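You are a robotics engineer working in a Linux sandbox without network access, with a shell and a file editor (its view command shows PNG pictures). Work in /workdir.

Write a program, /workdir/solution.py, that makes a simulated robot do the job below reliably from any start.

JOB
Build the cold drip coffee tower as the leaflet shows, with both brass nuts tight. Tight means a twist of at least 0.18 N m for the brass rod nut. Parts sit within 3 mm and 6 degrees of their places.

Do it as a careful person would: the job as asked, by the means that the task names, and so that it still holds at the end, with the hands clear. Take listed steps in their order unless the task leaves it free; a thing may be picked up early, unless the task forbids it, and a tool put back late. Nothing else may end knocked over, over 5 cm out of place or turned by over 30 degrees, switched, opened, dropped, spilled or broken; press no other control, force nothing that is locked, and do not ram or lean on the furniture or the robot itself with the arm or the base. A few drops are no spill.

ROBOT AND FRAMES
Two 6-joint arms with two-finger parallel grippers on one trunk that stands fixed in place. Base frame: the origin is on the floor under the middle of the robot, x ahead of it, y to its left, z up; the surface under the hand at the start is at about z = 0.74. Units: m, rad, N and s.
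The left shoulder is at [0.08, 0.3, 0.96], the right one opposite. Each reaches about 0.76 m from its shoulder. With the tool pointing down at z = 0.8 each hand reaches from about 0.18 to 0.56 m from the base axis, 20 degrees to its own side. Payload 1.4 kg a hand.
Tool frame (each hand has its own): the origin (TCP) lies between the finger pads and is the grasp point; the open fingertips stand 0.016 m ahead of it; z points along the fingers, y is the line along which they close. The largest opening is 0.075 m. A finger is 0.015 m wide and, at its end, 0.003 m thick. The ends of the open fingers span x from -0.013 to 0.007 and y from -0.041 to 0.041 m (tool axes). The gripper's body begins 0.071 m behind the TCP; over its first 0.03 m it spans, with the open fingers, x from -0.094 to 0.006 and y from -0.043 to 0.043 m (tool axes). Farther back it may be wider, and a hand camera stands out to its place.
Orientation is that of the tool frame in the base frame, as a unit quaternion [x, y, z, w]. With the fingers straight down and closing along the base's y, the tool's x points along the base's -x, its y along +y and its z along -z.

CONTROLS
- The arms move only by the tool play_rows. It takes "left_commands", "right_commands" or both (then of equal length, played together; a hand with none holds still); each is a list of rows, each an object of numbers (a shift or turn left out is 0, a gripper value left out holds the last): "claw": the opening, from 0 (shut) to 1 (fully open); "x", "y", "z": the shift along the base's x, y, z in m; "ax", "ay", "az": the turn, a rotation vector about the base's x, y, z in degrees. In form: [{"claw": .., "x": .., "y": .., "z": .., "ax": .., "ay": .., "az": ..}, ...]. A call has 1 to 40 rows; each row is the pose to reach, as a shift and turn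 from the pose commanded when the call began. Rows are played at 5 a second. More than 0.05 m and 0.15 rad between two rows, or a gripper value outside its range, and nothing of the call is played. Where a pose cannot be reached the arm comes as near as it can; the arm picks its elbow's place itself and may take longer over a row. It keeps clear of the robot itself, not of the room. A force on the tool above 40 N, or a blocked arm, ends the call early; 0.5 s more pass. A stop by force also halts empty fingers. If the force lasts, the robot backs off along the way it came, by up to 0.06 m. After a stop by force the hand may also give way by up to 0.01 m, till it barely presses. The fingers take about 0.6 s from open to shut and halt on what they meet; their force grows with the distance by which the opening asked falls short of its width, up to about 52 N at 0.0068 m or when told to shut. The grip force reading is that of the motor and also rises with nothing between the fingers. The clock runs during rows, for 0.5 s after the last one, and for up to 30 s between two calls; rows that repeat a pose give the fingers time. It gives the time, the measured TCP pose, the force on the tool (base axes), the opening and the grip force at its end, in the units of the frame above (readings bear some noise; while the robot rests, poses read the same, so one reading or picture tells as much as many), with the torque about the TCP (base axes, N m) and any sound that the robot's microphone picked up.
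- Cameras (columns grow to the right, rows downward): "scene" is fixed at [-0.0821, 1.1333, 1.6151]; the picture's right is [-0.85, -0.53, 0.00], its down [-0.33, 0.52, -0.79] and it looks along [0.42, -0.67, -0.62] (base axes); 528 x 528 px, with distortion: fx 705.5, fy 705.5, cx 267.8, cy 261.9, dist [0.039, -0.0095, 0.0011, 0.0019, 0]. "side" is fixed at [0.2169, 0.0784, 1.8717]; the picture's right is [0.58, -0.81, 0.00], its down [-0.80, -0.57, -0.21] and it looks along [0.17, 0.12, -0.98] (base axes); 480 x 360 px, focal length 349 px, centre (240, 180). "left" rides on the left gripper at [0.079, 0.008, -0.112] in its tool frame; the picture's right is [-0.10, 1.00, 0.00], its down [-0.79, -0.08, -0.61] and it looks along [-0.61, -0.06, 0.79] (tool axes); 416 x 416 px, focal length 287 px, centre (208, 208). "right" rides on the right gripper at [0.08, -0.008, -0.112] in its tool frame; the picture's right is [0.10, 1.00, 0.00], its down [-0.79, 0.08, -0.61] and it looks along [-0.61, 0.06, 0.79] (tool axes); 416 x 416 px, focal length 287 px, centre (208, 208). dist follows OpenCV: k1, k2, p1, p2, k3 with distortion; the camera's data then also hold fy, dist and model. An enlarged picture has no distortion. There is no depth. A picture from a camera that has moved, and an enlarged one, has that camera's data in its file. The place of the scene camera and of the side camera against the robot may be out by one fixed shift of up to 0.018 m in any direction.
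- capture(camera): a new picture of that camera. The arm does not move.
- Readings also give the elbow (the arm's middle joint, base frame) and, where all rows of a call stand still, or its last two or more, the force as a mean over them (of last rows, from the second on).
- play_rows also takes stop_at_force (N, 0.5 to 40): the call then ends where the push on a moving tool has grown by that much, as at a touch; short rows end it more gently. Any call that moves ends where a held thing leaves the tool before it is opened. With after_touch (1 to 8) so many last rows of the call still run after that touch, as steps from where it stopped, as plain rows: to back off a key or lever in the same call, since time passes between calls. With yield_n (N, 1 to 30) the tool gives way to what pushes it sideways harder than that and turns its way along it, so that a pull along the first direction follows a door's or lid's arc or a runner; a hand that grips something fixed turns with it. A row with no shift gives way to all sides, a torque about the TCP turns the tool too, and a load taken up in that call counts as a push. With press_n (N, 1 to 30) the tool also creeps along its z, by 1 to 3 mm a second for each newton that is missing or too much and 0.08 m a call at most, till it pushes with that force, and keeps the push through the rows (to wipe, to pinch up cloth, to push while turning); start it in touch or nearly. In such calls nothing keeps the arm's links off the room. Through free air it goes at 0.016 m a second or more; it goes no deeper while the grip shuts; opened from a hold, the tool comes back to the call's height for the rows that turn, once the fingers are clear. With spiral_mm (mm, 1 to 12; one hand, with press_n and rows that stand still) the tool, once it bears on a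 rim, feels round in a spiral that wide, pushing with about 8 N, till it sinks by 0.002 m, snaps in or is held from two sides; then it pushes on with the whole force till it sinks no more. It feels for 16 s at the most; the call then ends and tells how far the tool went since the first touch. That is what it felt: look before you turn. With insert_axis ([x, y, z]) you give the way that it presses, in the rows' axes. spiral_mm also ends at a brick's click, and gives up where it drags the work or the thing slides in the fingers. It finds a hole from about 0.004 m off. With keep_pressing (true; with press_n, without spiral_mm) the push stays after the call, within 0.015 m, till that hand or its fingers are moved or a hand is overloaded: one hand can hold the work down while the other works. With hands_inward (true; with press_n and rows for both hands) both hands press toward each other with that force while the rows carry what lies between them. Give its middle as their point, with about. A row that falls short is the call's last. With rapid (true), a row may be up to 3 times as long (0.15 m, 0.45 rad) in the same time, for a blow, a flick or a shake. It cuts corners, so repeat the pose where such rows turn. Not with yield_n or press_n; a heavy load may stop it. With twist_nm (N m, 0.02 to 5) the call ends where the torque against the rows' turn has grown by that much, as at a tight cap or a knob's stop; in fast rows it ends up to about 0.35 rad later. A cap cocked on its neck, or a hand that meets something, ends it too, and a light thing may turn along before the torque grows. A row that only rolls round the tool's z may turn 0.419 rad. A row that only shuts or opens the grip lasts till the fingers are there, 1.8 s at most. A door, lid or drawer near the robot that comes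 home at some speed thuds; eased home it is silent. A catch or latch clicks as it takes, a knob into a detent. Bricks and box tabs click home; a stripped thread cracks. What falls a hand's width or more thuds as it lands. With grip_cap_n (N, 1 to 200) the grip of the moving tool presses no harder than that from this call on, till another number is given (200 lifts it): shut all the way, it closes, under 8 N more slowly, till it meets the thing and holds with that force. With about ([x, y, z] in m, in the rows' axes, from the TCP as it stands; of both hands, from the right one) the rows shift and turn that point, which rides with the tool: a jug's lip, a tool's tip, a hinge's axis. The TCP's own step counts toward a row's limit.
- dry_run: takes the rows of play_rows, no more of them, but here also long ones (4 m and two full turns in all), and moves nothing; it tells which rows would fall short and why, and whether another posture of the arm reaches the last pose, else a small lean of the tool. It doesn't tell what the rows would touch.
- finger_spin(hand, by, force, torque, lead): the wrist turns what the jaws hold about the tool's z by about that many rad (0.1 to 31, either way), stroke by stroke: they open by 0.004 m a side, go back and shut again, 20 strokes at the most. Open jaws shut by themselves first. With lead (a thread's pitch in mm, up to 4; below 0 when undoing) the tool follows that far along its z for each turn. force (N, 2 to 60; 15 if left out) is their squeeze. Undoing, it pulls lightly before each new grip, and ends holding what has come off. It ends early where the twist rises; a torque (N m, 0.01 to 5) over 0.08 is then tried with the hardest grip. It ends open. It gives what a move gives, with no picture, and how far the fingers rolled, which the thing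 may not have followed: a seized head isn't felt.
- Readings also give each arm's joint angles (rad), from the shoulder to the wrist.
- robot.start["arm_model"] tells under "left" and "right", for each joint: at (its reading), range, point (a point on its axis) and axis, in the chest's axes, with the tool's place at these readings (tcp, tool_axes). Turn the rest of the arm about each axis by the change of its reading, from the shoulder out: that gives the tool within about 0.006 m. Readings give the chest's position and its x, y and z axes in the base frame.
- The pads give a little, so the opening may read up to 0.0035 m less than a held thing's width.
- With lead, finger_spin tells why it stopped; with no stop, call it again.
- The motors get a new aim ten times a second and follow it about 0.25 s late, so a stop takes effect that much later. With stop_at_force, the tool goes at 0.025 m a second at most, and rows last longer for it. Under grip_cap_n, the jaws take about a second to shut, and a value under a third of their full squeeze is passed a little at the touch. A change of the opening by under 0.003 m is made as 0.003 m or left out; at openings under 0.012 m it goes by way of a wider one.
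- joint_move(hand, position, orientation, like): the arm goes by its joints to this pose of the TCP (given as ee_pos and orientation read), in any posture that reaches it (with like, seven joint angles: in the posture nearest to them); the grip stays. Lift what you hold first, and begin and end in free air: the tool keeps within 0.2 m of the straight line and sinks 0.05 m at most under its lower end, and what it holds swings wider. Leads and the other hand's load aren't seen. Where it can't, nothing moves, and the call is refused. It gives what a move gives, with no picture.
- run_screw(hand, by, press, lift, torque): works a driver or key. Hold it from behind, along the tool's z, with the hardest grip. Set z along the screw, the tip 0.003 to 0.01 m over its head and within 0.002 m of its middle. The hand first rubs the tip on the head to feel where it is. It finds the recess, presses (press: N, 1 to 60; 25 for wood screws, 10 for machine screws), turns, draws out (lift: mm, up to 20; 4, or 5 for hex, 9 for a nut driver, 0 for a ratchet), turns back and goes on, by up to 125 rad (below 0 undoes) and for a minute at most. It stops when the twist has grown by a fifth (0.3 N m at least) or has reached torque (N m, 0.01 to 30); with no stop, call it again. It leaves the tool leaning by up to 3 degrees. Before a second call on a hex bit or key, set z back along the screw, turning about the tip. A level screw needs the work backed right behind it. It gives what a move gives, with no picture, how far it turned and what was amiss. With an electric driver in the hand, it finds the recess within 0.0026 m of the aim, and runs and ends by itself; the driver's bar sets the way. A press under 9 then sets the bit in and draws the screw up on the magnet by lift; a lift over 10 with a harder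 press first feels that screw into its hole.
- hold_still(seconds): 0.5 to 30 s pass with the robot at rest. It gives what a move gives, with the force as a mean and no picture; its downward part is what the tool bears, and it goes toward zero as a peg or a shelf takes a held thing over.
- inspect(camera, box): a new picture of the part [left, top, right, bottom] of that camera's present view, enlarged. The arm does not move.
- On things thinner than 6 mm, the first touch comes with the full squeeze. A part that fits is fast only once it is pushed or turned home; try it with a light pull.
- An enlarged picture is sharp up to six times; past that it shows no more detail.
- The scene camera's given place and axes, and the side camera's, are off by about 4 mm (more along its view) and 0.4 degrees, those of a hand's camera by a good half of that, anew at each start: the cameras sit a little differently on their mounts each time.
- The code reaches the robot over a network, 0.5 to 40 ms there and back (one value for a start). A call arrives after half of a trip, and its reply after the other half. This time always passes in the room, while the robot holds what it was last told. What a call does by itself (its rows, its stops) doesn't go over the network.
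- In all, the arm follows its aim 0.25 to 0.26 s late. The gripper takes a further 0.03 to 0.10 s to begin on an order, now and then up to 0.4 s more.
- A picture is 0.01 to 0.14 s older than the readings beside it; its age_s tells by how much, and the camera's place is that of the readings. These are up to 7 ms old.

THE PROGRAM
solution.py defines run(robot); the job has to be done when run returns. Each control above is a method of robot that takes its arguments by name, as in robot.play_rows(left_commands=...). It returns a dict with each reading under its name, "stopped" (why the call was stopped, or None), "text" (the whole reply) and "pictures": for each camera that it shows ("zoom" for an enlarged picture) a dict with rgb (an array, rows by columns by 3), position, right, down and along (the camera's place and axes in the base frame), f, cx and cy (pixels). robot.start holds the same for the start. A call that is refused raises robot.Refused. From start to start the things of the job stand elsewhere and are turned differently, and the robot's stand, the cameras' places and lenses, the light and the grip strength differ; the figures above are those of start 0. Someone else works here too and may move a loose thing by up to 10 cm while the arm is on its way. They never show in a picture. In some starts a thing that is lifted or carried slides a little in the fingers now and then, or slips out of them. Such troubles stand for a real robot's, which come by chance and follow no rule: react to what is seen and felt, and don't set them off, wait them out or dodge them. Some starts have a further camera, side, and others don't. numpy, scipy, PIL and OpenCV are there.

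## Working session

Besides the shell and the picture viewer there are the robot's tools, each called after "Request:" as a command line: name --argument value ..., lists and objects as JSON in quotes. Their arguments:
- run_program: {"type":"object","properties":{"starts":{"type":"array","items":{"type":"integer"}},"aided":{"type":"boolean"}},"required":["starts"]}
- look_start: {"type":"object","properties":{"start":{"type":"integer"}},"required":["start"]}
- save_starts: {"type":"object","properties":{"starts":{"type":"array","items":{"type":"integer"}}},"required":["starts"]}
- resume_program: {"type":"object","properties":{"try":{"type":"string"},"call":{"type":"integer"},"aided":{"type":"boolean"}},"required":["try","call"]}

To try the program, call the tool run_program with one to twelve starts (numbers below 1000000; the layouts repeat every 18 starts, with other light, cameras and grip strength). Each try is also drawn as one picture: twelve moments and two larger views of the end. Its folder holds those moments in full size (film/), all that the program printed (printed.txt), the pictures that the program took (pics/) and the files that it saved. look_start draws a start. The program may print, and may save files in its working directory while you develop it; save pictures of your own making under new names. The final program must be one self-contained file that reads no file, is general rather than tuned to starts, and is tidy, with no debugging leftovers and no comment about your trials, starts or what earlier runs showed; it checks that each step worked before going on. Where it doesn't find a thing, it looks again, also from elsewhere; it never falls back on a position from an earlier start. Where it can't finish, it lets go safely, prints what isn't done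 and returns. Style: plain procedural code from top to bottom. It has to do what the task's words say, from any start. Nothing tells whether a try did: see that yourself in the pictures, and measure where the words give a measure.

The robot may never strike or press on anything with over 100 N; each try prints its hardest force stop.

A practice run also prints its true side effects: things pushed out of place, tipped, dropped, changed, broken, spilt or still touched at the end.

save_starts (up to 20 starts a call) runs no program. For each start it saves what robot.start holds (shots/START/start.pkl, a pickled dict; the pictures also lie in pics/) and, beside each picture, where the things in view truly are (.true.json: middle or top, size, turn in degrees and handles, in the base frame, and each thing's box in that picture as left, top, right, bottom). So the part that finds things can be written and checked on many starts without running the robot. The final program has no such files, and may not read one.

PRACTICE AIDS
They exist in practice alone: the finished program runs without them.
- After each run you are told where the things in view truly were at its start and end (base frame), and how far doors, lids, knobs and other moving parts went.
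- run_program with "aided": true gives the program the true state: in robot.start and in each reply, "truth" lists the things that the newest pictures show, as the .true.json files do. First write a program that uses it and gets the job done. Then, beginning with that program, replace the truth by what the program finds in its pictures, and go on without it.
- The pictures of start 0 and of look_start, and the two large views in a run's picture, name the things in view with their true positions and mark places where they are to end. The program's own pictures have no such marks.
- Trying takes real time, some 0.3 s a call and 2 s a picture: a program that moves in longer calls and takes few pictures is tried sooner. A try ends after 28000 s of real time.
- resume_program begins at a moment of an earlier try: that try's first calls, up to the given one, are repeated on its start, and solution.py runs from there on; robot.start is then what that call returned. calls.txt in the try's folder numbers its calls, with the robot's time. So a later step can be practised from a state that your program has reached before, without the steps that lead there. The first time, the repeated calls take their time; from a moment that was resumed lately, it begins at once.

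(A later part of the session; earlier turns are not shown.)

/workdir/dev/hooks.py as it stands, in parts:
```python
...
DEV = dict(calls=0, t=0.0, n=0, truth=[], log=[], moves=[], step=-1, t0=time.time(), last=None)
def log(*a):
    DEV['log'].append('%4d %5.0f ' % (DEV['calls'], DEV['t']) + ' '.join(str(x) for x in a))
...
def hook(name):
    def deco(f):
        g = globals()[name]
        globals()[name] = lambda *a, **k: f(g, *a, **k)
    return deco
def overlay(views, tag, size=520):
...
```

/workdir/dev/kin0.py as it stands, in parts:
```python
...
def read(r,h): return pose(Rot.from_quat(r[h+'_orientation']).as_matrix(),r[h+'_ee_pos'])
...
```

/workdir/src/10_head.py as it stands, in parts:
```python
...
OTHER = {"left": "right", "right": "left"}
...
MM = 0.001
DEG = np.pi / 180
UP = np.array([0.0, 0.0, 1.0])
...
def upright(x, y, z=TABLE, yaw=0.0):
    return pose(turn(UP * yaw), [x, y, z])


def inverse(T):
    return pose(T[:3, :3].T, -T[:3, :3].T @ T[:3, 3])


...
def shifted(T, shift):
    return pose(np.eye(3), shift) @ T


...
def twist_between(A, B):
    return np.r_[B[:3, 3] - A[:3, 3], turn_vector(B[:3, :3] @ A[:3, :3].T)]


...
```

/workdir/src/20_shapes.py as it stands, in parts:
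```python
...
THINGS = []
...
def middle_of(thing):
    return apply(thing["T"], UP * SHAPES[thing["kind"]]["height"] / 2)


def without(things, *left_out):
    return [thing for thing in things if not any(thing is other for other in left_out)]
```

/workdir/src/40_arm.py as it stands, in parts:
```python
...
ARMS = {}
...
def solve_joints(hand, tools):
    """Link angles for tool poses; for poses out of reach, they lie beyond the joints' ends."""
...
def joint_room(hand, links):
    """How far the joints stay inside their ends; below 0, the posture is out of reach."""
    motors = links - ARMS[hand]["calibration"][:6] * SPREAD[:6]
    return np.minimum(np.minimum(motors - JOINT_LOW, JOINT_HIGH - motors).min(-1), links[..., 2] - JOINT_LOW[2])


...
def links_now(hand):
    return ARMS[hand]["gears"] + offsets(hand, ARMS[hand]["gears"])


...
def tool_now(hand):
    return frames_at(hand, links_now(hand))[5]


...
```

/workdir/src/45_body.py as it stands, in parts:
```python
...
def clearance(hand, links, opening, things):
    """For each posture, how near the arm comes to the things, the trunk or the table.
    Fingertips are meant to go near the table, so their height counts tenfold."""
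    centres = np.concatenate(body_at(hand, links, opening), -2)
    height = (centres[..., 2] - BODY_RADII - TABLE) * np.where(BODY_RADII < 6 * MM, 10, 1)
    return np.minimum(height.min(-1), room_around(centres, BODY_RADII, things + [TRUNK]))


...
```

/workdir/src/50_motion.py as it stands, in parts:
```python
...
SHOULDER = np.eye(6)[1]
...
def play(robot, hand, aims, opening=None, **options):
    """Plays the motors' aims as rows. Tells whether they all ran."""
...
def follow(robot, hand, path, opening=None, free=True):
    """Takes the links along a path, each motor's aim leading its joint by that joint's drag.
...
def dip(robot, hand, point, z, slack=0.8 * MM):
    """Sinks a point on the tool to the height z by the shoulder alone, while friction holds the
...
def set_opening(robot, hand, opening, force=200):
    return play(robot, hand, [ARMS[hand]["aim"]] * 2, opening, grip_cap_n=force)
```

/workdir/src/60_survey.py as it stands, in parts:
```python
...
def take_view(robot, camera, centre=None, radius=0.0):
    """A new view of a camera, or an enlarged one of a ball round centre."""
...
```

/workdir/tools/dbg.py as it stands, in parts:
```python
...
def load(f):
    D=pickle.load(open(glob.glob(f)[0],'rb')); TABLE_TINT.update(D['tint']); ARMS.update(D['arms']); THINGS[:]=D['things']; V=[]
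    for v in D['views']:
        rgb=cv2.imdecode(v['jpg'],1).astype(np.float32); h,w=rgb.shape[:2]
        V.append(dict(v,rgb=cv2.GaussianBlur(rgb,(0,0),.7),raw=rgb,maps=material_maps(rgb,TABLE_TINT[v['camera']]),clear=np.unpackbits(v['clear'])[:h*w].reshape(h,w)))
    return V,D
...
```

```bash
cd /workdir && cat dev/hooks.py dev/x_capture.py tools/build.sh tools/ed.py tools/lg.sh tools/dbg.py
```

```text
# ================================================================ DEV HOOKS
import pickle, time, os, traceback, copy
np.set_printoptions(precision=1, suppress=True, linewidth=200)
DEV = dict(calls=0, t=0.0, n=0, truth=[], log=[], moves=[], step=-1, t0=time.time(), last=None)
def log(*a):
    DEV['log'].append('%4d %5.0f ' % (DEV['calls'], DEV['t']) + ' '.join(str(x) for x in a))
class Spy:
    def __init__(s, r): s.r = r; s.start = r.start; s.Refused = r.Refused
    def __getattr__(s, name):
        def call(**kw):
            rep = getattr(s.r, name)(**kw); DEV['calls'] += 1; DEV['t'] = rep.get('t', DEV['t']); DEV['truth'] = rep.get('truth') or DEV['truth']
            if 'left_ee_pos' in rep: DEV['last'] = rep
            if rep.get('stopped'): log('STOPPED', rep['stopped'])
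            for k in rep:
                if 'sound' in k or 'hear' in k: log('SOUND', rep[k])
            for line in rep.get('text', '').splitlines():
                if any(w in line.lower() for w in ('sound', 'hear', 'thud', 'crack', 'short', 'click')) and 'spindle' not in line: log('TEXT', line[:200])
            return rep
        return call
def hook(name):
    def deco(f):
        g = globals()[name]
        globals()[name] = lambda *a, **k: f(g, *a, **k)
    return deco
def overlay(views, tag, size=520):
    ims = []
    for view in views:
        k = size / view['rgb'].shape[0]
        I = cv2.resize(np.clip(view['rgb'], 0, 255).astype(np.uint8), None, fx=k, fy=k)
        for t in THINGS:
            if in_sight(view, t):
                for p in project(view, outline(view, t, surroundings())[0]):
                    if abs(p).max() < 5000: cv2.circle(I, tuple((((p + .5) * k - .5) * 16).round().astype(int)), 8, (255, 0, 255), -1, cv2.LINE_AA, 4)
        c = cv2.resize(view['clear'], I.shape[1::-1], interpolation=0); I[cv2.morphologyEx(c, cv2.MORPH_GRADIENT, np.ones((2, 2))) > 0] = (255, 255, 0)
        ims.append(I)
    if ims: cv2.imwrite('o%04d_%s.jpg' % (DEV['calls'], tag), np.hstack(ims)[:, :, ::-1])
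def rel(T):
    L = inverse(the('base')['T']) @ T
    return '%s lean %s yaw %.1f' % (L[:3, 3] / MM, L[:2, 2] / DEG, yaw_of(L) / DEG)
def slim(v): return {k: x for k, x in v.items() if k not in ('rgb', 'maps')} | dict(T=v['T'].copy(), clear=np.packbits(v['clear']))
@hook('make_view')
def _(g, picture, camera):
    return dict(g(picture, camera), jpg=cv2.imencode('.jpg', np.clip(picture['rgb'], 0, 255).astype(np.uint8), [1, 95, cv2.IMWRITE_JPEG_SAMPLING_FACTOR, cv2.IMWRITE_JPEG_SAMPLING_FACTOR_444])[1])
def dump(tag, views, thing=None):
    pickle.dump(dict(views=[slim(v) for v in views], things=THINGS, thing=thing, tint=TABLE_TINT, arms=ARMS, truth=DEV['truth']), open('v%04d_%s.pkl' % (DEV['calls'], tag), 'wb'))
@hook('watch')
def _(g, robot, thing, *a, **k):
    views = g(robot, thing, *a, **k); dump(thing['kind'], views, thing); return views
@hook('refit')
def _(g, views, thing, *a, **k):
    T0 = thing['T'].copy(); V0 = [v['T'].copy() for v in views]; r = g(views, thing, *a, **k); p = middle_of(thing)
    log(' refit', thing['kind'], '%.2f' % r, rel(thing['T']), 'moved', twist_between(T0, thing['T']) / [MM, MM, MM, DEG, DEG, DEG],
        *['%s %.2f/%.1f %s' % (v['camera'][:2], *support([v], thing, surroundings(), 1.2), (apply(v['T'] @ inverse(T), p) - p) / MM) for v, T in zip(views, V0)])
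    overlay(views, thing['kind']); return r
@hook('poise')
def _(g, robot, hand, target, point, *a, **k):
    n = DEV['calls']; r = g(robot, hand, target, point, *a, **k); P = pose(np.eye(3), point); G = target @ P
    log(' poise', DEV['calls'] - n, twist_between(G, frames_at(hand, sunk(hand, links_now(hand), point, G[2, 3]))[5] @ P) / [MM, MM, MM, DEG, DEG, DEG], 'h %.1f' % ((apply(tool_now(hand), point)[2] - G[2, 3]) / MM)); return r
@hook('dip')
def _(g, robot, hand, point, z, *a):
    n = DEV['calls']; q = links_now(hand); r = g(robot, hand, point, z, *a)
    log(' dip', r, DEV['calls'] - n, '%.1f' % ((apply(tool_now(hand), point)[2] - z) / MM), 'dq', ((links_now(hand) - q) * 1e3).round().astype(int), 'lag', ((ARMS[hand]['aim'] - ARMS[hand]['gears']) * 1e3).round().astype(int)); return r
@hook('follow')
def _(g, robot, hand, path, opening=None, free=True):
    q0 = links_now(hand); d0 = ARMS[hand]['drag'].copy(); l0 = ARMS[hand]['aim'] - ARMS[hand]['gears']; r = g(robot, hand, path, opening, free)
    DEV['moves'].append(dict(call=DEV['calls'], hand=hand, q0=q0, path=np.array(path), q1=links_now(hand), drag=d0, lag0=l0, lag=ARMS[hand]['aim'] - ARMS[hand]['gears'], free=free)); return r
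@hook('lower')
def _(g, robot, hand, goal, *a):
    n = DEV['calls']; part = ARMS[hand]['held']; r = g(robot, hand, goal, *a)
    log(' lower', r, DEV['calls'] - n, twist_between(goal, part['T']) / [MM, MM, MM, DEG, DEG, DEG], 'F', DEV['last'][hand + '_force']); return r
@hook('seated')
def _(g, robot, part, *a):
    r = g(robot, part, *a); c = middle_of(part)
    for t in sorted(DEV['truth'], key=lambda t: np.linalg.norm(t['centre'] - c))[:1]: log(' TRUTH', t['name'], t['centre'], t['foot_top_z'], t['tilt'], t['yaw'])
    return r
@hook('set_opening')
def _(g, robot, hand, *a):
    r = g(robot, hand, *a); log(' opening', a, ARMS[hand]['opening'], DEV['last'][hand + '_grasp_force']); return r
@hook('plan_move')
def _(g, part, place):
    t = time.time(); r = g(part, place)
    log('plan', part['kind'], part['T'][:3, 3] / MM, r and (r[0], 'tilt %.0f' % (180 - lean_of(part['T'] @ r[1]) / DEG), 'seat' in r[2]), '%.1fs' % (time.time() - t)); return r
for _name in ('pick', 'put', 'seated', 'search_for', 'find_again', 'travel', 'line_up', 'look_at', 'plan_placing'):
    @hook(_name)
    def _(g, *a, _name=_name, **k):
        r = g(*a, **k)
        if _name == 'plan_placing':
            if r[0] is None or r[1]: log(_name, r[0] is not None, r[1])
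        elif not r or _name not in ('travel', 'line_up', 'look_at'): log(_name, bool(r))
        return r
@hook('take_stock')
def _(g, views):
    log('stock before', missing_kinds(), *['%s %.2f' % (t['kind'][:4], support(views, t, surroundings(), 1.2)[0]) for t in THINGS], 'real %.0f' % (time.time() - DEV['t0']))
    g(views); log('stock after', missing_kinds()); DEV['views'] = views
def checkpoint():
    pickle.dump((ARMS, THINGS, TABLE_TINT, FIXED_CAMERAS, HAND_LENSES, DEV['step'], DEV['calls']), open('state%02d.pkl' % (DEV['step'] + 1), 'wb'))
    open('log.txt', 'w').write('\n'.join(DEV['log']) + '\n')
@hook('survey')
def _(g, robot):
    if RESUME:
        a, t, c, f, h, DEV['skip'], DEV['calls'] = pickle.loads(RESUME)
        ARMS.update(a); THINGS[:] = t; TABLE_TINT.update(c); FIXED_CAMERAS.update(f); HAND_LENSES.update(h); return True
    r = g(robot); dump('survey', DEV.pop('views'))
    for hand in HANDS: log('cal', hand, ARMS[hand]['calibration'] * SPREAD * 1e3)
    log('base', *[(t['T'][:2, 3] / MM, round(yaw_of(t['T']) / DEG, 1)) for t in THINGS if t['kind'] in ('base', 'leaflet')], list(FIXED_CAMERAS))
    checkpoint(); return r
@hook('do_step')
def _(g, robot, *a):
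    DEV['step'] += 1
    if DEV['step'] <= DEV.get('skip', -1): return True
    if DEV['step'] >= STOP: raise SystemExit
    log('==== STEP', DEV['step'], a, 'real %.0f' % (time.time() - DEV['t0'])); r = g(robot, *a); checkpoint(); return r
@hook('run')
def _(g, robot):
    try: g(Spy(robot))
    except SystemExit: pass
    except Exception: log(traceback.format_exc()); print(traceback.format_exc()[-600:])
    log('end real %.0f' % (time.time() - DEV['t0'])); print('step', DEV['step'], DEV['log'][-1])
    open('log.txt', 'w').write('\n'.join(DEV['log']) + '\n'); pickle.dump(DEV['moves'], open('moves.pkl', 'wb'))
def trial_runs(robot, kind, side, seat, n):
    place = {"seat": upright(side * ROD_X, 0, seat * MM), "gate": (200 - seat) * MM, "over": (200 - seat) * MM, "drops": [0, .008]}
    part = max((t for t in loose_parts() if t["kind"] == kind), key=lambda t: side * t['T'][1, 3]); home = table_place(part['T'])
    for _ in range(3):
        part.pop('lost', False) and search_for(robot, part)
        hand, grasp, target = plan_move(part, place); park(robot, OTHER[hand])
        if pick(robot, hand, part, grasp): break
    goal, drop = line_up(robot, hand, place); arm = ARMS[hand]; turned = inverse(pose_of(place)) @ goal
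    R = turn(UP * bearing(hand, goal[:3, 3]))
    for k in range(n):
        off = R @ np.r_[RANDOM.uniform(-1, 1, 2) * [2.4, 1.8], 0] * MM * (k > 1)
        mouth = shifted(pose_of(place) @ turned, UP * place['gate'])
        hold_over(robot, hand, shifted(mouth, off), 6 * MM, .6 * MM); T0 = part['T'].copy()
        sight_load(robot, hand, mouth[:3, 3]); foot = arm['grip'][:3, 3]; mouth = shifted(pose_of(place) @ turned, UP * place['gate']); sur = twist_between(T0, part['T'])
        pred = R.T @ (apply(frames_at(hand, sunk(hand, links_now(hand), foot, mouth[2, 3]))[5], foot) - mouth[:3, 3])
        ok = dip(robot, hand, foot, mouth[2, 3] - 7 * MM, 2.5 * MM)
        log('TRIAL', kind, pred[:2] / MM, ok, R.T @ (part['T'][:3, 3] - mouth[:3, 3]) / MM, 'surprise', R.T @ sur[:3] / MM)
        follow(robot, hand, [sunk(hand, links_now(hand), foot, mouth[2, 3] + 9 * MM)], free=False)
    glide(robot, hand, shifted(tool_now(hand), UP * .02)); park(robot, OTHER[hand]); put(robot, hand, home); seated(robot, part, home)
@hook('do_step')
def _(g, robot, *a):
    trial_runs(robot, 'long', 1, 20, 12); trial_runs(robot, 'yoke', 0, 180, 8); raise SystemExit
#!/bin/bash
# build.sh final | build.sh dev [stop step] [state.pkl] [extra hook file]
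cd /workdir; cat src/*.py > solution.py
if [ "$1" != final ]; then
  cat dev/hooks.py >> solution.py
  echo "STOP = ${2:-99}" >> solution.py
  python3 -c "import sys,base64;f='$3';print('import base64\nRESUME =', 'base64.b64decode(%r)'%base64.b64encode(open(f,'rb').read()) if f not in ('','-') else None)" >> solution.py
  [ -n "$4" ] && cat $4 >> solution.py
fi
python3 -c "import solution" && wc -l solution.py
def sub(f,a,b,new):
    f=[g for g in __import__("glob").glob("/workdir/src/%s*"%f)][0] if f[0].isdigit() else f
    s=open(f).read(); i=s.index(a); j=s.index(b,i+1) if b else len(s); open(f,"w").write(s[:i]+new+s[j:])
def rep(f,a,b):
    f=[g for g in __import__("glob").glob("/workdir/src/%s*"%f)][0] if f[0].isdigit() else f
    s=open(f).read(); assert a in s,a; open(f,"w").write(s.replace(a,b))
#!/bin/bash
# lg.sh run from to [pattern] [width]
awk -v a=$2 -v b=$3 '$1>=a && $1<=b' /workdir/runs/$1/log.txt | grep -E "${4:-.}" | sed -E 's/^ *([0-9]+) +[0-9]+ +/\1 /; s/ +/ /g; s/\[ /[/g; s/ \]/]/g; s/ yaw [-0-9.]+//; s/([0-9])\.([] ])/\1\2/g; s/([^0-9])0\./\1./g; s/True/T/; s/False/F/' | cut -c1-${5:-110}
import sys,glob,pickle,time,json
sys.path.insert(0,'/workdir/tools')
for _f in sorted(glob.glob('/workdir/src/*.py')): exec(compile(open(_f).read(),_f,'exec'))
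from truth import LAB
np.set_printoptions(precision=2,suppress=True,linewidth=220)
def draw(view,things,k=2,crop=None):
    I=cv2.resize(np.clip(view['rgb'],0,255).astype(np.uint8),None,fx=k,fy=k,interpolation=cv2.INTER_CUBIC)
    for t in things:
        e=outline(view,t,things)
        for p in project(view,e[0]):
            if abs(p).max()<5000: cv2.circle(I,tuple((((p+.5)*k-.5)*16).round().astype(int)),10,(255,0,255),-1,cv2.LINE_AA,4)
    c=cv2.resize(view['clear'],None,fx=k,fy=k,interpolation=0); I[cv2.morphologyEx(c,cv2.MORPH_GRADIENT,np.ones((2,2)))>0]=(255,255,0)
    return I
COL=np.array([(140,60,0),(255,170,80),(255,255,0),(0,0,255),(255,0,0),(0,255,0),(160,160,160),(0,0,0),(0,255,255)],np.float32)
def labels(view):
    S=np.stack([view['maps'][m]*w for m,w in zip(range(9),[.95,.9,1,1,.93,1,.9,0,.6])]); return (COL[S.argmax(0)]*S.max(0)[...,None]).astype(np.uint8)
def save(ims,cols,f='/tmp/m.png',size=None):
    if size: ims=[cv2.resize(i,(size,size*i.shape[0]//i.shape[1]),interpolation=cv2.INTER_AREA) for i in ims]
    h=max(i.shape[0] for i in ims); w=max(i.shape[1] for i in ims)
    M=np.zeros((h*((len(ims)+cols-1)//cols),w*cols,3),np.uint8)
    for k,i in enumerate(ims): M[k//cols*h:k//cols*h+i.shape[0],k%cols*w:k%cols*w+i.shape[1]]=i
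    cv2.imwrite(f,M[:,:,::-1])
def from_truth(T): return [dict(kind=LAB[t['name']],T=upright(*t['centre'][:2],TABLE,t['yaw']*DEG)) for t in T]
def plot(series,w=300,h=240,title='',line=False):
    I=np.full((h,w,3),255,np.uint8); X=np.concatenate([np.asarray(s[0],float) for s in series]);Y=np.concatenate([np.asarray(s[1],float) for s in series])
    x0,x1,y0,y1=X.min(),X.max()+1e-9,Y.min(),Y.max()+1e-9
    f=lambda x,y:(int(8+(x-x0)/(x1-x0)*(w-16)),int(h-8-(y-y0)/(y1-y0)*(h-30)))
    cv2.line(I,f(x0,0),f(x1,0),(200,200,200));cv2.line(I,f(0,y0),f(0,y1),(200,200,200)); cv2.rectangle(I,(0,0),(w-1,h-1),(0,0,0))
    for s,c in zip(series,[(255,0,0),(0,150,0),(0,0,255),(0,0,0),(200,0,200),(0,170,170)]*9):
        P=[f(x,y) for x,y in zip(*s)]
        for p in P: cv2.circle(I,p,2,c,-1)
        if line: cv2.polylines(I,[np.array(P,np.int32)],False,c)
    cv2.putText(I,'%s x%.3g..%.3g y%.3g..%.3g'%(title,x0,x1,y0,y1),(3,12),0,.38,(0,0,0)); return I
def load(f):
    D=pickle.load(open(glob.glob(f)[0],'rb')); TABLE_TINT.update(D['tint']); ARMS.update(D['arms']); THINGS[:]=D['things']; V=[]
    for v in D['views']:
        rgb=cv2.imdecode(v['jpg'],1).astype(np.float32); h,w=rgb.shape[:2]
        V.append(dict(v,rgb=cv2.GaussianBlur(rgb,(0,0),.7),raw=rgb,maps=material_maps(rgb,TABLE_TINT[v['camera']]),clear=np.unpackbits(v['clear'])[:h*w].reshape(h,w)))
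    return V,D
def crop(view,things,p,r,size=400,dots=True):
    c=project(view,np.array(p,float)); k=size/(2*r*view['f']/np.linalg.norm(p-view['T'][:3,3]))
    M=np.array([[k,0,size/2-k*c[0]],[0,k,size/2-k*c[1]]]); I=cv2.warpAffine(np.clip(view.get('raw',view['rgb']),0,255).astype(np.uint8),M,(size,size),flags=cv2.INTER_CUBIC)
    for t in things if dots else []:
        for q in project(view,outline(view,t,things)[0])*k+M[:,2]:
            if abs(q).max()<5000: cv2.circle(I,tuple((q*16).round().astype(int)),12,(255,0,255),-1,cv2.LINE_AA,4)
    return I
def residuals(R,V,things,kinds):
    for v in V:
        for t in things:
            k=pixels_per_mm(v,t)
            if t['kind'] not in kinds or k<.8 or not in_sight(v,t): continue
            e=outline(v,t,things); m=find_edges(v,e,int(3*k+1))
            if not m or not len(m['points']): continue
            idx=[np.abs(e[0]-p).sum(1).argmin() for p in m['points']]
            P=apply(inverse(t['T']),m['points'])*1e3; N=e[1][idx]@t['T'][:3,:3]
            for p,n,o,mat in zip(P,N,m['offset']/k,m['material']):
                if t['kind'] in('base','yoke') and mat!=GREY and abs(p[0])>50: p[0]-=70*np.sign(p[0])
                r=np.hypot(*p[:2]); nr=(n[:2]@p[:2])/r
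                if t['kind']=='base' and mat==GREY: r=95 if abs(p[0])>94.2 else 50; nr=np.hypot(*n[:2])
                if t['kind']=='yoke' and abs(abs(p[1])-15)<.001: r=15.1; nr=abs(n[1])
                side=abs(n[2])<.06
                R.setdefault((t['kind'],int(mat),-1 if side else round(p[2],1),round(float(r),1)),[]).append((nr,n[2],o,k))
def report(R):
    last=None
    for key in sorted(R):
        A=np.array(R[key])
        if len(A)<25: continue
        w=A[:,3].copy()
        for _ in range(8):
            x=np.linalg.solve((A[:,:2].T*w)@A[:,:2]+.5*np.eye(2),(A[:,:2].T*w)@A[:,2]); e=A[:,2]-A[:,:2]@x; w=A[:,3]/(1+(e/.5)**2)
        if key[0]!=last: print('\n'+key[0],end=': '); last=key[0]
        print(f"m{key[1]} r{key[3]}{x[0]:+.1f}"+(f" z{key[2]}{x[1]:+.1f}" if key[2]>=0 else '')+f" ({np.median(abs(e)):.1f})",end='; ')
    print()
```

```bash
cd /workdir && ls runs runs/010_start3 | head -120 | tr '\n' ' '; tools/lg.sh 010_start3 630 900 . 200
```

```text
runs: 002_start0 003_start7 004_start7 005_start12 005_start7 006_start13 006_start3 006_start7 007_start13 008_start0 008_start4 009_start0 009_start4 010_start13 010_start3 010_start4 011_start10 011_start12 011_start2 011_start9  runs/010_start3: calls.txt film film.png log.txt moves.pkl o0079_mat.jpg o0081_mat.jpg o0095_mat.jpg o0100_mat.jpg o0117_mat.jpg o0121_beaker.jpg o0123_beaker.jpg o0136_beaker.jpg o0147_beaker.jpg o0164_beaker.jpg o0169_long.jpg o0171_long.jpg o0185_long.jpg o0192_long.jpg o0211_long.jpg o0218_long.jpg o0246_long.jpg o0250_long.jpg o0252_long.jpg o0264_long.jpg o0269_long.jpg o0285_long.jpg o0290_long.jpg o0308_long.jpg o0313_yoke.jpg o0315_yoke.jpg o0327_yoke.jpg o0334_yoke.jpg o0354_yoke.jpg o0360_cup.jpg o0362_cup.jpg o0374_cup.jpg o0380_cup.jpg o0399_cup.jpg o0404_sieve.jpg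 o0406_sieve.jpg o0421_sieve.jpg o0427_sieve.jpg o0431_sieve.jpg o0443_sieve.jpg o0447_spreader.jpg o0449_spreader.jpg o0461_spreader.jpg o0467_spreader.jpg o0475_spreader.jpg o0481_short.jpg o0483_short.jpg o0495_short.jpg o0500_short.jpg o0517_short.jpg o0522_short.jpg o0524_short.jpg o0534_short.jpg o0541_short.jpg o0567_short.jpg o0573_yoke.jpg o0575_yoke.jpg o0588_yoke.jpg o0596_yoke.jpg o0611_yoke.jpg o0619_yoke.jpg o0635_yoke.jpg o0640_nut.jpg o0642_nut.jpg o0658_nut.jpg o0664_nut.jpg pics printed.txt solution.py state00.pkl state01.pkl state02.pkl state03.pkl state04.pkl state05.pkl state06.pkl state07.pkl state08.pkl state09.pkl state10.pkl state11.pkl v0075_survey.pkl v0079_mat.pkl v0095_mat.pkl v0100_mat.pkl v0117_mat.pkl v0121_beaker.pkl v0136_beaker.pkl v0147_beaker.pkl v0164_beaker.pkl v0169_long.pkl v0185_long.pkl 630 opening (.075,) .075 .0
631 put T
635 refit yoke .99 [.2 -.2 180.1] lean [-.2 .4] moved [.3 1.1 .4 -.1 -.8 .2] le 1.00/.7 [1.3 -1.5 0] ri 1.00/.7 [-.6 .2 -1.2] sc .97/.3 [.1 0 -.1] si 1.00/.2 [.1 .2 0]
635 TRUTH wooden yoke [.505, .111, .925] [.92, .93] 0 -90.0
635 seated T
635 ==== STEP 11 ('nut', 1, 190, 202, 202) real 1528
635 plan nut [631.8 365.2 740] ('left', 'tilt 36', T) 1.1s
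640 refit nut .69 [253 -123.9 0] lean [0 0] moved [-.1 .3 0 0 0 0] le .72/1.0 [1.1 -1 .1] sc .66/1.0 [.1 .1 -0]
642 refit nut .98 [254.3 -126.1 0] lean [0 0] moved [2.2 1.3 0 0 0 0] le .98/1.0 [-.6 -.1 .9]
649 poise 7 [.9 .1 0 .1 -.3 .1] h 7.2
651 dip T 2 .2 dq [-1 10 1 9 -2 0] lag [-7 33 -17 23 -16 -8]
652 opening (0, 25) .0244 21.1
653 pick T
658 refit nut .65 [71.8 3 220.4] lean [-.1 -3] moved [-1.9 -.1 1.1 -.4 2.6 -0] le .88/.7 [.6 -.6 .1] ri .33/.5 [.2 .2 -.6]
662 poise 4 [-.8 -.6 0 0 -.1 -.3] h 5.1
664 refit nut .75 [69 2.2 207] lean [1.2 0] moved [-2 -.1 -0 -1 .7 -0] le .94/.7 [.5 -.1 -.8] ri .45/.4 [0 .2 -.8]
665 poise 1 [.1 .3 0 -.1 -.1 .2] h 5.9
665 end real 1594
```

View /workdir/start0/pics/000_scene.png

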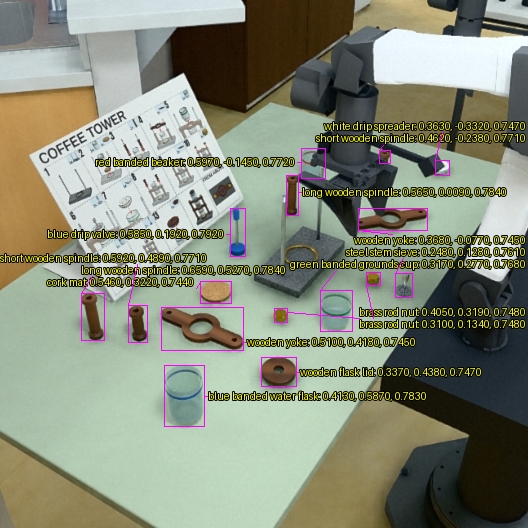

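View /workdir/runs/010_start3/o0664_nut.jpg

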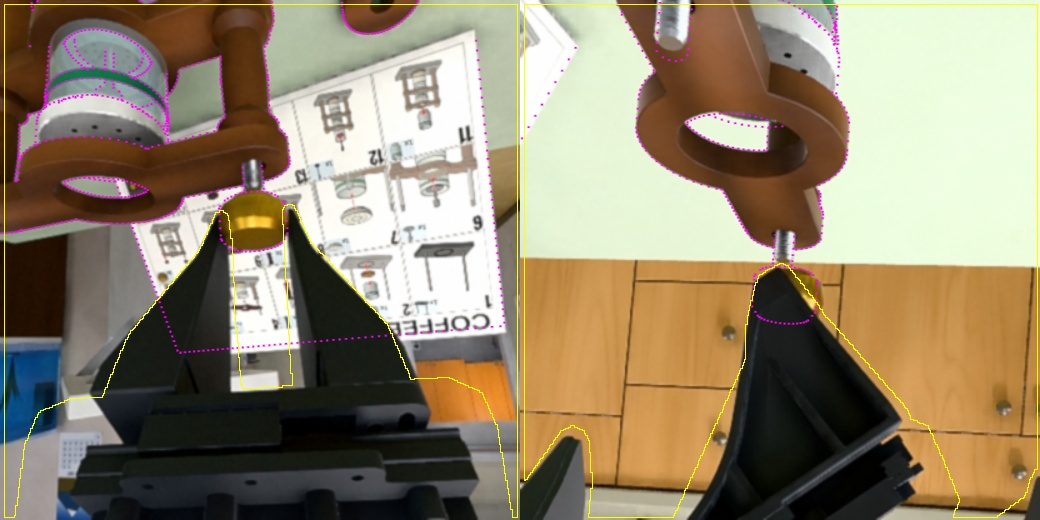

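```bash
cd /workdir && cat tools/plantest.py; cat tools/surveytest.py; python3 -c "
import json;print(json.load(open('shots/3/pics/000_scene.true.json'))[:3] if 0 else '')"; ls shots/3 shots/3/pics; tail -5 runs/010_start3/calls.txt | cut -c1-200
```

```text
exec(open('/workdir/tools/dbg.py').read())
OUT=pickle.load(open('/workdir/dev/layouts.pkl','rb')); OUT[10][-2]['T']=upright(.62,.07,TABLE,.09)
for s in map(int,sys.argv[1:]):
    S=pickle.load(open(f'shots/{s}/start.pkl','rb'))
    for h in HANDS: set_up_arm(S,h); c=np.zeros(21); c[[8,10,14]]=-.004,-.017,-.005; calibrate(h,c/SPREAD)
    THINGS[:]=OUT[s]; base=THINGS[-1]; left=THINGS[:-2]; out=[]; t0=time.time()
    for kind,side,seat,gate,over in STEPS:
        part=[t for t in left if t['kind']==kind][0]; left=without(left,part); goal=base['T']@upright(side*ROD_X,0,seat*MM)
        A={h:strain_at(h,part,part['T'],.05,wide_opening(kind)) for h in HANDS}; B={h:strain_at(h,part,goal,(over-seat+20)*MM,narrow_opening(kind)) for h in HANDS}
        c,(i,j),h=min(best_grasp(kind,A[h],B[h])+(h,) for h in HANDS)
        rg=lambda X:'/'.join(h[0]+'%.0f..%.0f'%tuple(TILTS[np.isfinite(X[h]).any(1)][[0,-1]]/DEG) for h in HANDS if np.isfinite(X[h]).any())
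        out.append('%s %s%.0f(%.1f)'%(kind[:3],h[0],TILTS[i]/DEG,c) if np.isfinite(c) else '*%s[%s > %s]'%(kind.upper(),rg(A),rg(B)))
        part['T']=goal
    print(s,'%.0fs'%(time.time()-t0),' '.join(out),flush=True)
exec(open('/workdir/tools/dbg.py').read())
LAY=pickle.load(open('/workdir/dev/layouts.pkl','rb'))
def check(s):
    tr=LAY[s%18]; A=[];B=[]
    for t in landmarks():
        A.append(t['T'][:2,3]); B.append(min([u['T'][:2,3] for u in tr if u['kind']==t['kind']],key=lambda c:np.linalg.norm(c-t['T'][:2,3])))
    A,B=np.array(A),np.array(B); ok=np.linalg.norm(A-B,axis=1)<.03; X=np.c_[B,np.ones(len(B))]; e=np.linalg.norm(A-X@np.linalg.lstsq(X[ok],A[ok],rcond=None)[0],axis=1)*1e3
    return 'miss %s bad %s yaw %s'%(missing_kinds(),[(t['kind'],round(float(x),1)) for t,x in zip(landmarks(),e) if x>1.3],[round(float(yaw_of(t['T'])/DEG),1) for t in tower()])
if __name__=='__main__':
  for r in sys.argv[1:]:
    V,D=load('runs/%s/v*_survey.pkl'%r); s=int(r.split('start')[1]); t0=time.time(); print(r,'was',check(s))
    for h in HANDS: calibrate(h,np.zeros(21))
    for v in V: v['T']=camera_basis(v['camera'],v['gears'])[0] if 'gears' in v else twisted(v['T'],np.r_[unit(RANDOM.normal(size=3))*.018,RANDOM.normal(0,.005,3)])
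    n=sum('gears' not in v for v in V)+16
    P=piece_together(V[:n]); print('  ',len(P),'of',n,check(s),'%.0fs'%(time.time()-t0),*['%s %.2f'%(t['kind'][:4],x) for t in THINGS for x in [support(P,t,surroundings())[0]] if x<least_support(t)+.15])

shots/3:
pics
start.pkl

shots/3/pics:
000_left.json
000_left.png
000_left.true.json
000_right.json
000_right.png
000_right.true.json
000_scene.json
000_scene.png
000_scene.true.json
000_side.json
000_side.png
000_side.true.json
661 867.9 s play_rows
662 868.8 s play_rows
663 868.8 s capture
664 868.9 s inspect
665 870.6 s play_rows
```

```bash
cd /workdir && cat > dev/x_nut.py <<'EOF'
def nut_truth(robot, hand, part, tag):
    c = middle_of(part); v = take_view(robot, OTHER[hand], c, .06); overlay([v], tag)
    ts = sorted(DEV['truth'], key=lambda t: np.linalg.norm(t['centre'] - c))
    t = [t for t in ts if 'nut' in t['name']][:1]; y = [t for t in ts if 'yoke' in t['name']][:1]
    log('  NUT', tag, *[(t['centre'], t['tilt'], t['yaw']) for t in t + y])
@hook('screw_on')
def _(g, robot, hand, goal):
    arm = ARMS[hand]; part = arm['held']; foot = arm['grip'][:3, 3]
    nut_truth(robot, hand, part, 'above')
    dip(robot, hand, foot, goal[2, 3]); nut_truth(robot, hand, part, 'dipped')
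    tool = tool_now(hand); axis = upright(*part['T'][:3, 3]); arm['held'] = None
    at = lambda a, dz=0: shifted(axis @ upright(0, 0, 0, a) @ inverse(axis) @ tool, UP * dz)
    A = np.arange(-90, 91, 5) * DEG; L = solve_joints(hand, np.array([at(a) for a in A])); ok = joint_room(hand, L) > .05
    log('range', ok.astype(int), (clearance(hand, L, .034, without(THINGS, part)) / MM).round(0))
    lo = hi = 18
    while lo > 6 and ok[lo - 1]: lo -= 1
    while hi < 30 and ok[hi + 1]: hi += 1
    a, dz = 0., 0.
    for k in range(14):
        for b in np.linspace(a, A[lo], 3)[1:]:
            path = solve_joints(hand, np.array([at(x, dz - 1.5 * MM) for x in np.linspace(a, b, 12)[1:]]))
            follow(robot, hand, path, free=False); a = b
            log('  turn %.0f' % (b / DEG), 'short', ((path[-1] - links_now(hand)) * 1e3).round().astype(int), (twist_between(at(b), tool_now(hand)) / [MM, MM, MM, DEG, DEG, DEG]), DEV['last'][hand + '_force'], DEV['last'][hand + '_torque'], arm['opening'])
        dz = tool_now(hand)[2, 3] - tool[2, 3]
        play(robot, hand, [arm['gears']]); set_opening(robot, hand, .040)
        path = solve_joints(hand, np.array([at(x, dz) for x in np.linspace(a, A[hi], 20)[1:]])); a = A[hi]
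        follow(robot, hand, path); log('  back', (twist_between(at(a), tool_now(hand)) / [MM, MM, MM, DEG, DEG, DEG]))
        nut_truth(robot, hand, part, 'stroke%d' % k)
        set_opening(robot, hand, 0, 15)
    raise SystemExit
EOF
tools/build.sh dev 12 runs/010_start3/state11.pkl dev/x_nut.py
```

```text
1849 solution.py
```

Request:
resume_program --try "010_start3" --call 635 --aided true

```text
start 3: the program ran to its end; ended at 1106 s after 143 calls; force stops 0; side effects: ct nut1 is still touched; picture: runs/012_start3/film.png
truly, at the start (base frame, m): cork mat middle [0.624, 0.123, 0.744], turned -88.0 degrees; red banded beaker middle [0.555, -0.117, 0.772], turned 150.0 degrees; long wooden spindle middle [0.454, 0.241, 0.784], turned -79.0 degrees; short wooden spindle middle [0.401, 0.461, 0.771], turned 68.0 degrees; wooden yoke middle [0.509, 0.368, 0.745], turned -74.0 degrees; long wooden spindle middle [0.697, -0.167, 0.784], turned 13.0 degrees; short wooden spindle middle [0.411, -0.2, 0.771], turned -1.0 degrees; wooden yoke middle [0.33, -0.095, 0.745], turned -101.0 degrees; green banded grounds cup middle [0.342, 0.372, 0.768], turned -73.0 degrees; blue banded water flask middle [0.393, 0.165, 0.783], turned -7.0 degrees; steel stem sieve middle [0.596, 0.0, 0.761], turned -147.0 degrees; white drip spreader middle [0.489, -0.314, 0.747], turned 163.0 degrees; blue drip valve middle [0.601, -0.234, 0.792], turned 171.0 degrees; wooden flask lid middle [0.618, 0.261, 0.747], turned -86.0 degrees; brass rod nut middle [0.629, 0.361, 0.748], turned 172.0 degrees; brass rod nut middle [0.413, 0.103, 0.748], turned 173.0 degrees
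truly, at the end (base frame, m): cork mat middle [0.506, 0.111, 0.764], turned -80.0 degrees; red banded beaker middle [0.508, 0.117, 0.801], turned 144.0 degrees; long wooden spindle middle [0.506, 0.18, 0.804], turned -81.0 degrees; short wooden spindle middle [0.506, 0.181, 0.889], turned 32.0 degrees; wooden yoke middle [0.505, 0.11, 0.925], turned -91.0 degrees; long wooden spindle middle [0.505, 0.041, 0.804], turned 36.0 degrees; short wooden spindle middle [0.505, 0.04, 0.889], turned 27.0 degrees; wooden yoke middle [0.505, 0.111, 0.853], turned -91.0 degrees; green banded grounds cup middle [0.505, 0.112, 0.87], turned -133.0 degrees; blue banded water flask middle [0.393, 0.165, 0.783], turned -7.0 degrees; steel stem sieve middle [0.504, 0.112, 0.867], turned -170.0 degrees; white drip spreader middle [0.504, 0.112, 0.899], turned -142.0 degrees; blue drip valve middle [0.601, -0.234, 0.792], turned 171.0 degrees; wooden flask lid middle [0.618, 0.261, 0.747], turned -86.0 degrees; brass rod nut middle [0.507, 0.18, 0.94], turned -25.0 degrees; brass rod nut middle [0.413, 0.103, 0.748], turned 173.0 degrees
step 11  778  1106 end real 2396
```

```bash
cd /workdir && tools/lg.sh 012_start3 635 900 . 170
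```

```text
635 ==== STEP 11 ('nut', 1, 190, 200, 200) real 1200
635 plan nut [631.8 365.2 740] ('left', 'tilt 36', T) 1.8s
640 refit nut .73 [253.2 -123.8 0] lean [0 0] moved [-.2 .4 0 0 0 0] le .78/1.0 [.5 -.3 -.5] sc .68/.8 [.1 .1 -0]
642 refit nut 1.00 [254.1 -125 0] lean [0 0] moved [1.2 .9 0 0 0 0] le 1.00/1.0 [-.6 -.2 .3]
644 poise 2 [.7 .7 0 .1 -.3 -.3] h 6.1
647 dip T 3 .0 dq [1 10 0 0 0 0] lag [-6 35 2 8 12 -7]
648 opening (0, 25) .0244 20.8
649 pick T
654 refit nut .68 [68.4 1.5 218.9] lean [.4 -3] moved [-1.3 -.3 .4 -0 2.8 0] le .81/.7 [.8 -1.4 -.2] ri .44/.4 [1.9 -.9 -1]
657 poise 3 [1.5 0 0 .3 -.5 -.1] h 6.2
659 refit nut .82 [70.6 -.3 207.3] lean [.5 .6] moved [-1.5 .7 1.1 -.6 .7 -0] le .84/.7 [.7 -.4 -.1] ri .78/.2 [1.8 -.8 -1]
662 poise 3 [-.1 .2 0 -.3 .4 -.1] h 7.4
663 NUT above ([.504, .18, .955], 7, 153.0) ([.505, .111, .925], 0, -90.0)
665 dip F 2 8.7 dq [0 21 -1 -4 0 0] lag [-3 47 3 7 9 4]
666 NUT dipped ([.505, .18, .946], 7, 153.0) ([.504, .11, .925], 0, -90.0)
666 range [0 0 1 1 1 1 1 1 1 1 1 1 1 1 1 1 1 1 1 1 1 1 1 1 1 1 1 1 1 1 1 1 1 1 0 0 0] [10 10 10 10 10 10 10 10 10 10 10 10 10 10 10 10 10 10 10 10 10 10 10 10 10 10 10 10
667 turn -30 short [2 5 1 -1 5 2] [-.1 -0 .7 .1 -.2 .2] [-.8, .0, .1] [.09, -.06, .02] .0244
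668 turn -60 short [1 -4 15 -18 -2 1] [-.9 -.8 .5 -.1 .4 -0] [.0, -1.3, 2.1] [.1, .02, .1] .0244
670 opening (.04,) .0395 .1
672 back [1.7 -.1 4.6 -.2 -.6 -0]
673 NUT stroke0 ([.505, .18, .945], 0, 95.0) ([.504, .11, .925], 0, -90.0)
674 opening (0, 15) .0246 14.0
675 turn 0 short [-6 5 9 -7 -4 6] [1.3 1.5 3.9 -.5 -.3 .5] [2.2, -1.7, .7] [.03, .08, .14] .0246
676 turn -60 short [-3 9 -2 5 -15 13] [-.2 -1.2 3.3 -1 -.1 .5] [-7.6, -.3, .0] [.0, -.03, .11] .0246
678 opening (.04,) .0395 .0
680 back [-1 -.6 3.6 .1 .2 -.2]
681 NUT stroke1 ([.505, .18, .945], 0, -24.0) ([.504, .11, .925], 0, -90.0)
682 opening (0, 15) .0246 13.4
683 turn 0 short [-4 6 -5 2 0 9] [-.3 1.8 3.2 -.4 -.1 .7] [1.6, -.7, .4] [-.11, -.03, .13] .0246
684 turn -60 short [-4 9 -11 11 -6 15] [-.6 .6 3.1 -.6 .1 .8] [-7.8, -.1, 1.0] [.07, .1, .1] .0246
686 opening (.04,) .0395 .1
688 back [.3 -.4 2.8 -.3 -.1 0]
689 NUT stroke2 ([.506, .18, .945], 0, -145.0) ([.504, .11, .925], 0, -90.0)
690 opening (0, 15) .0246 13.9
691 turn 0 short [-3 2 0 -2 0 9] [0 1.1 2.3 -.3 0 .6] [4.3, -1.3, .8] [-.13, -.07, .11] .0246
692 turn -60 short [-4 1 -2 3 -10 11] [-.2 .2 2.2 -.7 .3 .5] [1.5, -.9, 2.9] [.06, .07, .1] .0246
694 opening (.04,) .0395 .0
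696 back [.7 .3 2.3 .1 -.2 -0]
697 NUT stroke3 ([.506, .18, .944], 0, 95.0) ([.504, .11, .925], 0, -90.0)
698 opening (0, 15) .0246 13.7
699 turn 0 short [-3 4 -5 10 0 9] [1.1 .9 1.7 -.5 -.4 .6] [.9, -.8, -.2] [-.07, .04, .08] .0246
700 turn -60 short [-1 -1 3 -1 -6 11] [-.1 -.6 1.5 -.4 .3 .4] [-2.8, -.9, -.1] [.04, .05, .06] .0246
702 opening (.04,) .0395 .0
704 back [-.8 .1 1.8 .1 .3 0]
705 NUT stroke4 ([.506, .18, .944], 0, -25.0) ([.504, .11, .925], 0, -91.0)
706 opening (0, 15) .0246 14.1
707 turn 0 short [-3 5 -4 3 0 8] [-.1 1 1.2 -.4 -.2 .5] [4.6, -1.5, 3.0] [-.04, .12, .12] .0246
708 turn -60 short [-7 4 -5 6 -13 13] [-.1 1 1.1 -.9 .3 .7] [-.8, -.5, 1.2] [-.02, .14, .1] .0246
710 opening (.04,) .0398 .1
712 back [-.1 2.1 -.2 -0 -.2 .1]
713 NUT stroke5 ([.506, .18, .943], 0, -145.0) ([.504, .11, .925], 0, -91.0)
714 opening (0, 15) .0246 15.0
715 turn 0 short [-5 2 -6 11 0 11] [1.3 1.6 -.3 -.5 -.3 .8] [-.4, .0, -2.0] [-.1, .04, .12] .0246
716 turn -60 short [0 -6 9 -5 -4 11] [.2 -.7 -.3 -.3 .5 .4] [-1.7, -1.9, 1.6] [.09, .05, .12] .0244
718 opening (.04,) .0395 .0
720 back [-.5 -1.7 .3 .1 .3 -.5]
721 NUT stroke6 ([.506, .18, .943], 0, 95.0) ([.504, .11, .925], 0, -91.0)
722 opening (0, 15) .0246 13.5
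723 turn 0 short [-4 6 -1 -4 3 11] [-.6 1.9 -.2 -.3 0 .8] [1.7, -1.2, -.2] [-.1, .03, .11] .0246
724 turn -60 short [-3 -5 16 -17 -1 11] [-.5 1 -.3 -.1 .8 .6] [2.1, -.6, 1.9] [.07, .23, .11] .0246
726 opening (.04,) .0398 .1
728 back [.4 -.9 -.2 0 -.1 .2]
729 NUT stroke7 ([.506, .18, .942], 0, -25.0) ([.505, .11, .925], 0, -91.0)
730 opening (0, 15) .0246 15.1
731 turn 0 short [-5 4 -3 2 -1 4] [.2 1.9 -.9 -.2 -.1 .4] [3.7, -2.3, 1.3] [-.05, .0, .11] .0246
732 turn -60 short [-3 3 -4 6 0 16] [-0 1 -1.5 -.2 .3 .9] [-6.8, -1.7, .7] [.02, .06, .12] .0246
734 opening (.04,) .0398 .1
736 back [1.7 2.6 -1.3 -.1 0 .2]
737 NUT stroke8 ([.506, .18, .942], 0, -145.0) ([.505, .11, .925], 0, -91.0)
738 opening (0, 15) .0246 13.0
739 turn 0 short [-5 1 0 9 -1 9] [2.5 1.3 -1.5 -.6 -.5 .7] [1.8, -.2, -.2] [-.07, .03, .12] .0246
740 turn -60 short [-1 4 -5 11 -12 9] [.6 -1.6 -1.7 -.8 -.2 .2] [-5.0, -2.5, -.4] [.06, .08, .09] .0246
742 opening (.04,) .0395 .0
744 back [-2.3 -1.1 -2.7 -.1 0 -.2]
745 NUT stroke9 ([.506, .18, .942], 0, 95.0) ([.505, .11, .925], 0, -91.0)
746 opening (0, 15) .0249 10.4
747 turn 0 short [-5 3 2 -14 -1 9] [-1.9 2.2 -2.7 -.2 .5 .7] [3.2, -1.0, .5] [-.06, -.02, .13] .0249
748 turn -60 short [-7 -7 14 -19 0 9] [-.7 3.2 -3.1 -.1 1 .8] [4.0, .3, 3.8] [.08, .2, .08] .0249
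750 opening (.04,) .0398 .1
752 back [.9 -.1 -2.3 .2 -.1 .1]
753 NUT stroke10 ([.506, .18, .941], 0, -25.0) ([.505, .11, .925], 0, -91.0)
754 opening (0, 15) .0246 13.1
755 turn 0 short [-6 3 0 3 -1 8] [1.1 1.8 -3.1 -.4 -.2 .6] [2.3, -.8, .4] [-.12, -.05, .01] .0246
756 turn -60 short [-3 3 -3 7 -8 18] [.1 -.2 -3.4 -.7 .3 .8] [-1.2, .0, 1.6] [-.01, .03, .11] .0246
758 opening (.04,) .0398 .1
760 back [.6 1 -4.3 -.1 .2 .2]
761 NUT stroke11 ([.506, .18, .941], 0, -145.0) ([.505, .11, .925], 0, -91.0)
762 opening (0, 15) .0246 13.8
763 turn 0 short [-4 1 0 3 0 9] [1.1 1 -4.2 -.4 -.2 .6] [5.9, -2.5, 1.1] [-.06, .06, .06] .0246
764 turn -60 short [-4 2 -3 7 -8 13] [.3 .2 -4.3 -.6 .2 .6] [-2.4, -1.7, -.1] [.0, .13, .11] .0246
766 opening (.04,) .0398 .1
768 back [.5 -1.5 -3 0 -.3 -.1]
769 NUT stroke12 ([.506, .18, .94], 0, 95.0) ([.505, .11, .925], 0, -91.0)
770 opening (0, 15) .0249 13.8
771 turn 0 short [-5 10 -3 -2 2 11] [-.5 2.3 -2.9 -.4 -.2 .8] [.8, -.1, 1.8] [-.14, .1, .06] .0246
772 turn -60 short [-7 -1 12 -13 -2 11] [.2 2.9 -3.4 -.2 .5 .9] [1.4, -.3, 2.4] [.06, .15, .12] .0246
774 opening (.04,) .0398 .1
776 back [-1.5 .9 -4.1 -0 .4 -0]
777 NUT stroke13 ([.507, .18, .94], 0, -25.0) ([.505, .11, .925], 0, -91.0)
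778 opening (0, 15) .0246 14.2
778 end real 2396
```

```bash
cd /workdir
python3 - <<'EOF'
s=open('/workdir/dev/x_nut.py').read()
i=s.index("    a, dz = 0., 0.")
s=s[:i]+'''    a, dz = 0., 0.
    def go(a, b, dz, n=12):
        path = solve_joints(hand, np.array([at(x, dz) for x in np.linspace(a, b, n)[1:]]))
        follow(robot, hand, path, free=False); sh = path[-1] - links_now(hand)
        log('  turn %.0f' % (b / DEG), 'short', (sh * 1e3).round().astype(int), (twist_between(at(b), tool_now(hand)) / [MM, MM, MM, DEG, DEG, DEG])[[0, 1, 2, 5]], DEV['last'][hand + '_torque'][2], DEV['last'][hand + '_grasp_force'])
        return sh
    def pull():
        z = tool_now(hand)[2, 3]; aim = arm['aim'].copy(); aim[1] = arm['gears'][1]
        play(robot, hand, [aim + SHOULDER * x for x in (-.02, -.03, -.04, -.048, -.048)]); log('  PULL', (tool_now(hand)[2, 3] - z) / MM); nut_truth(robot, hand, part, 'pulled')
        dip(robot, hand, foot, goal[2, 3])
    pull()
    for b in (-15 * DEG, -35 * DEG, -60 * DEG): go(a, b, -1.5 * MM, 5); a = b; pull()
    for k in range(24):
        dz = tool_now(hand)[2, 3] - tool[2, 3] if k == 0 else dz - .42 * MM
        play(robot, hand, [arm['gears']]); set_opening(robot, hand, .040)
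        follow(robot, hand, solve_joints(hand, np.array([at(x, dz) for x in np.linspace(a, A[hi], 20)[1:]])))
        if k % 4 == 0 or k > 15: nut_truth(robot, hand, part, 'stroke%d' % k)
        set_opening(robot, hand, 0, 8); a = A[lo]
        if abs(go(A[hi], a, dz, 22)[5]) > .027: break
    play(robot, hand, [arm['gears']]); set_opening(robot, hand, .040)
    follow(robot, hand, solve_joints(hand, np.array([at(x, dz) for x in np.linspace(a, 20 * DEG, 20)[1:]]))); nut_truth(robot, hand, part, 'down')
    set_opening(robot, hand, 0, 48)
    for b in np.arange(20, -40, -2.5):
        sh = go(b * DEG, (b - 2.5) * DEG, dz, 3); nut_truth(robot, hand, part, 'tight')
        if abs(sh[5]) > .25: break
    play(robot, hand, [arm['gears']]); set_opening(robot, hand, .040)
    raise SystemExit
'''
open('/workdir/dev/x_nut.py','w').write(s)
EOF
tools/build.sh dev 12 runs/010_start3/state11.pkl dev/x_nut.py
```

```text
1863 solution.py
```

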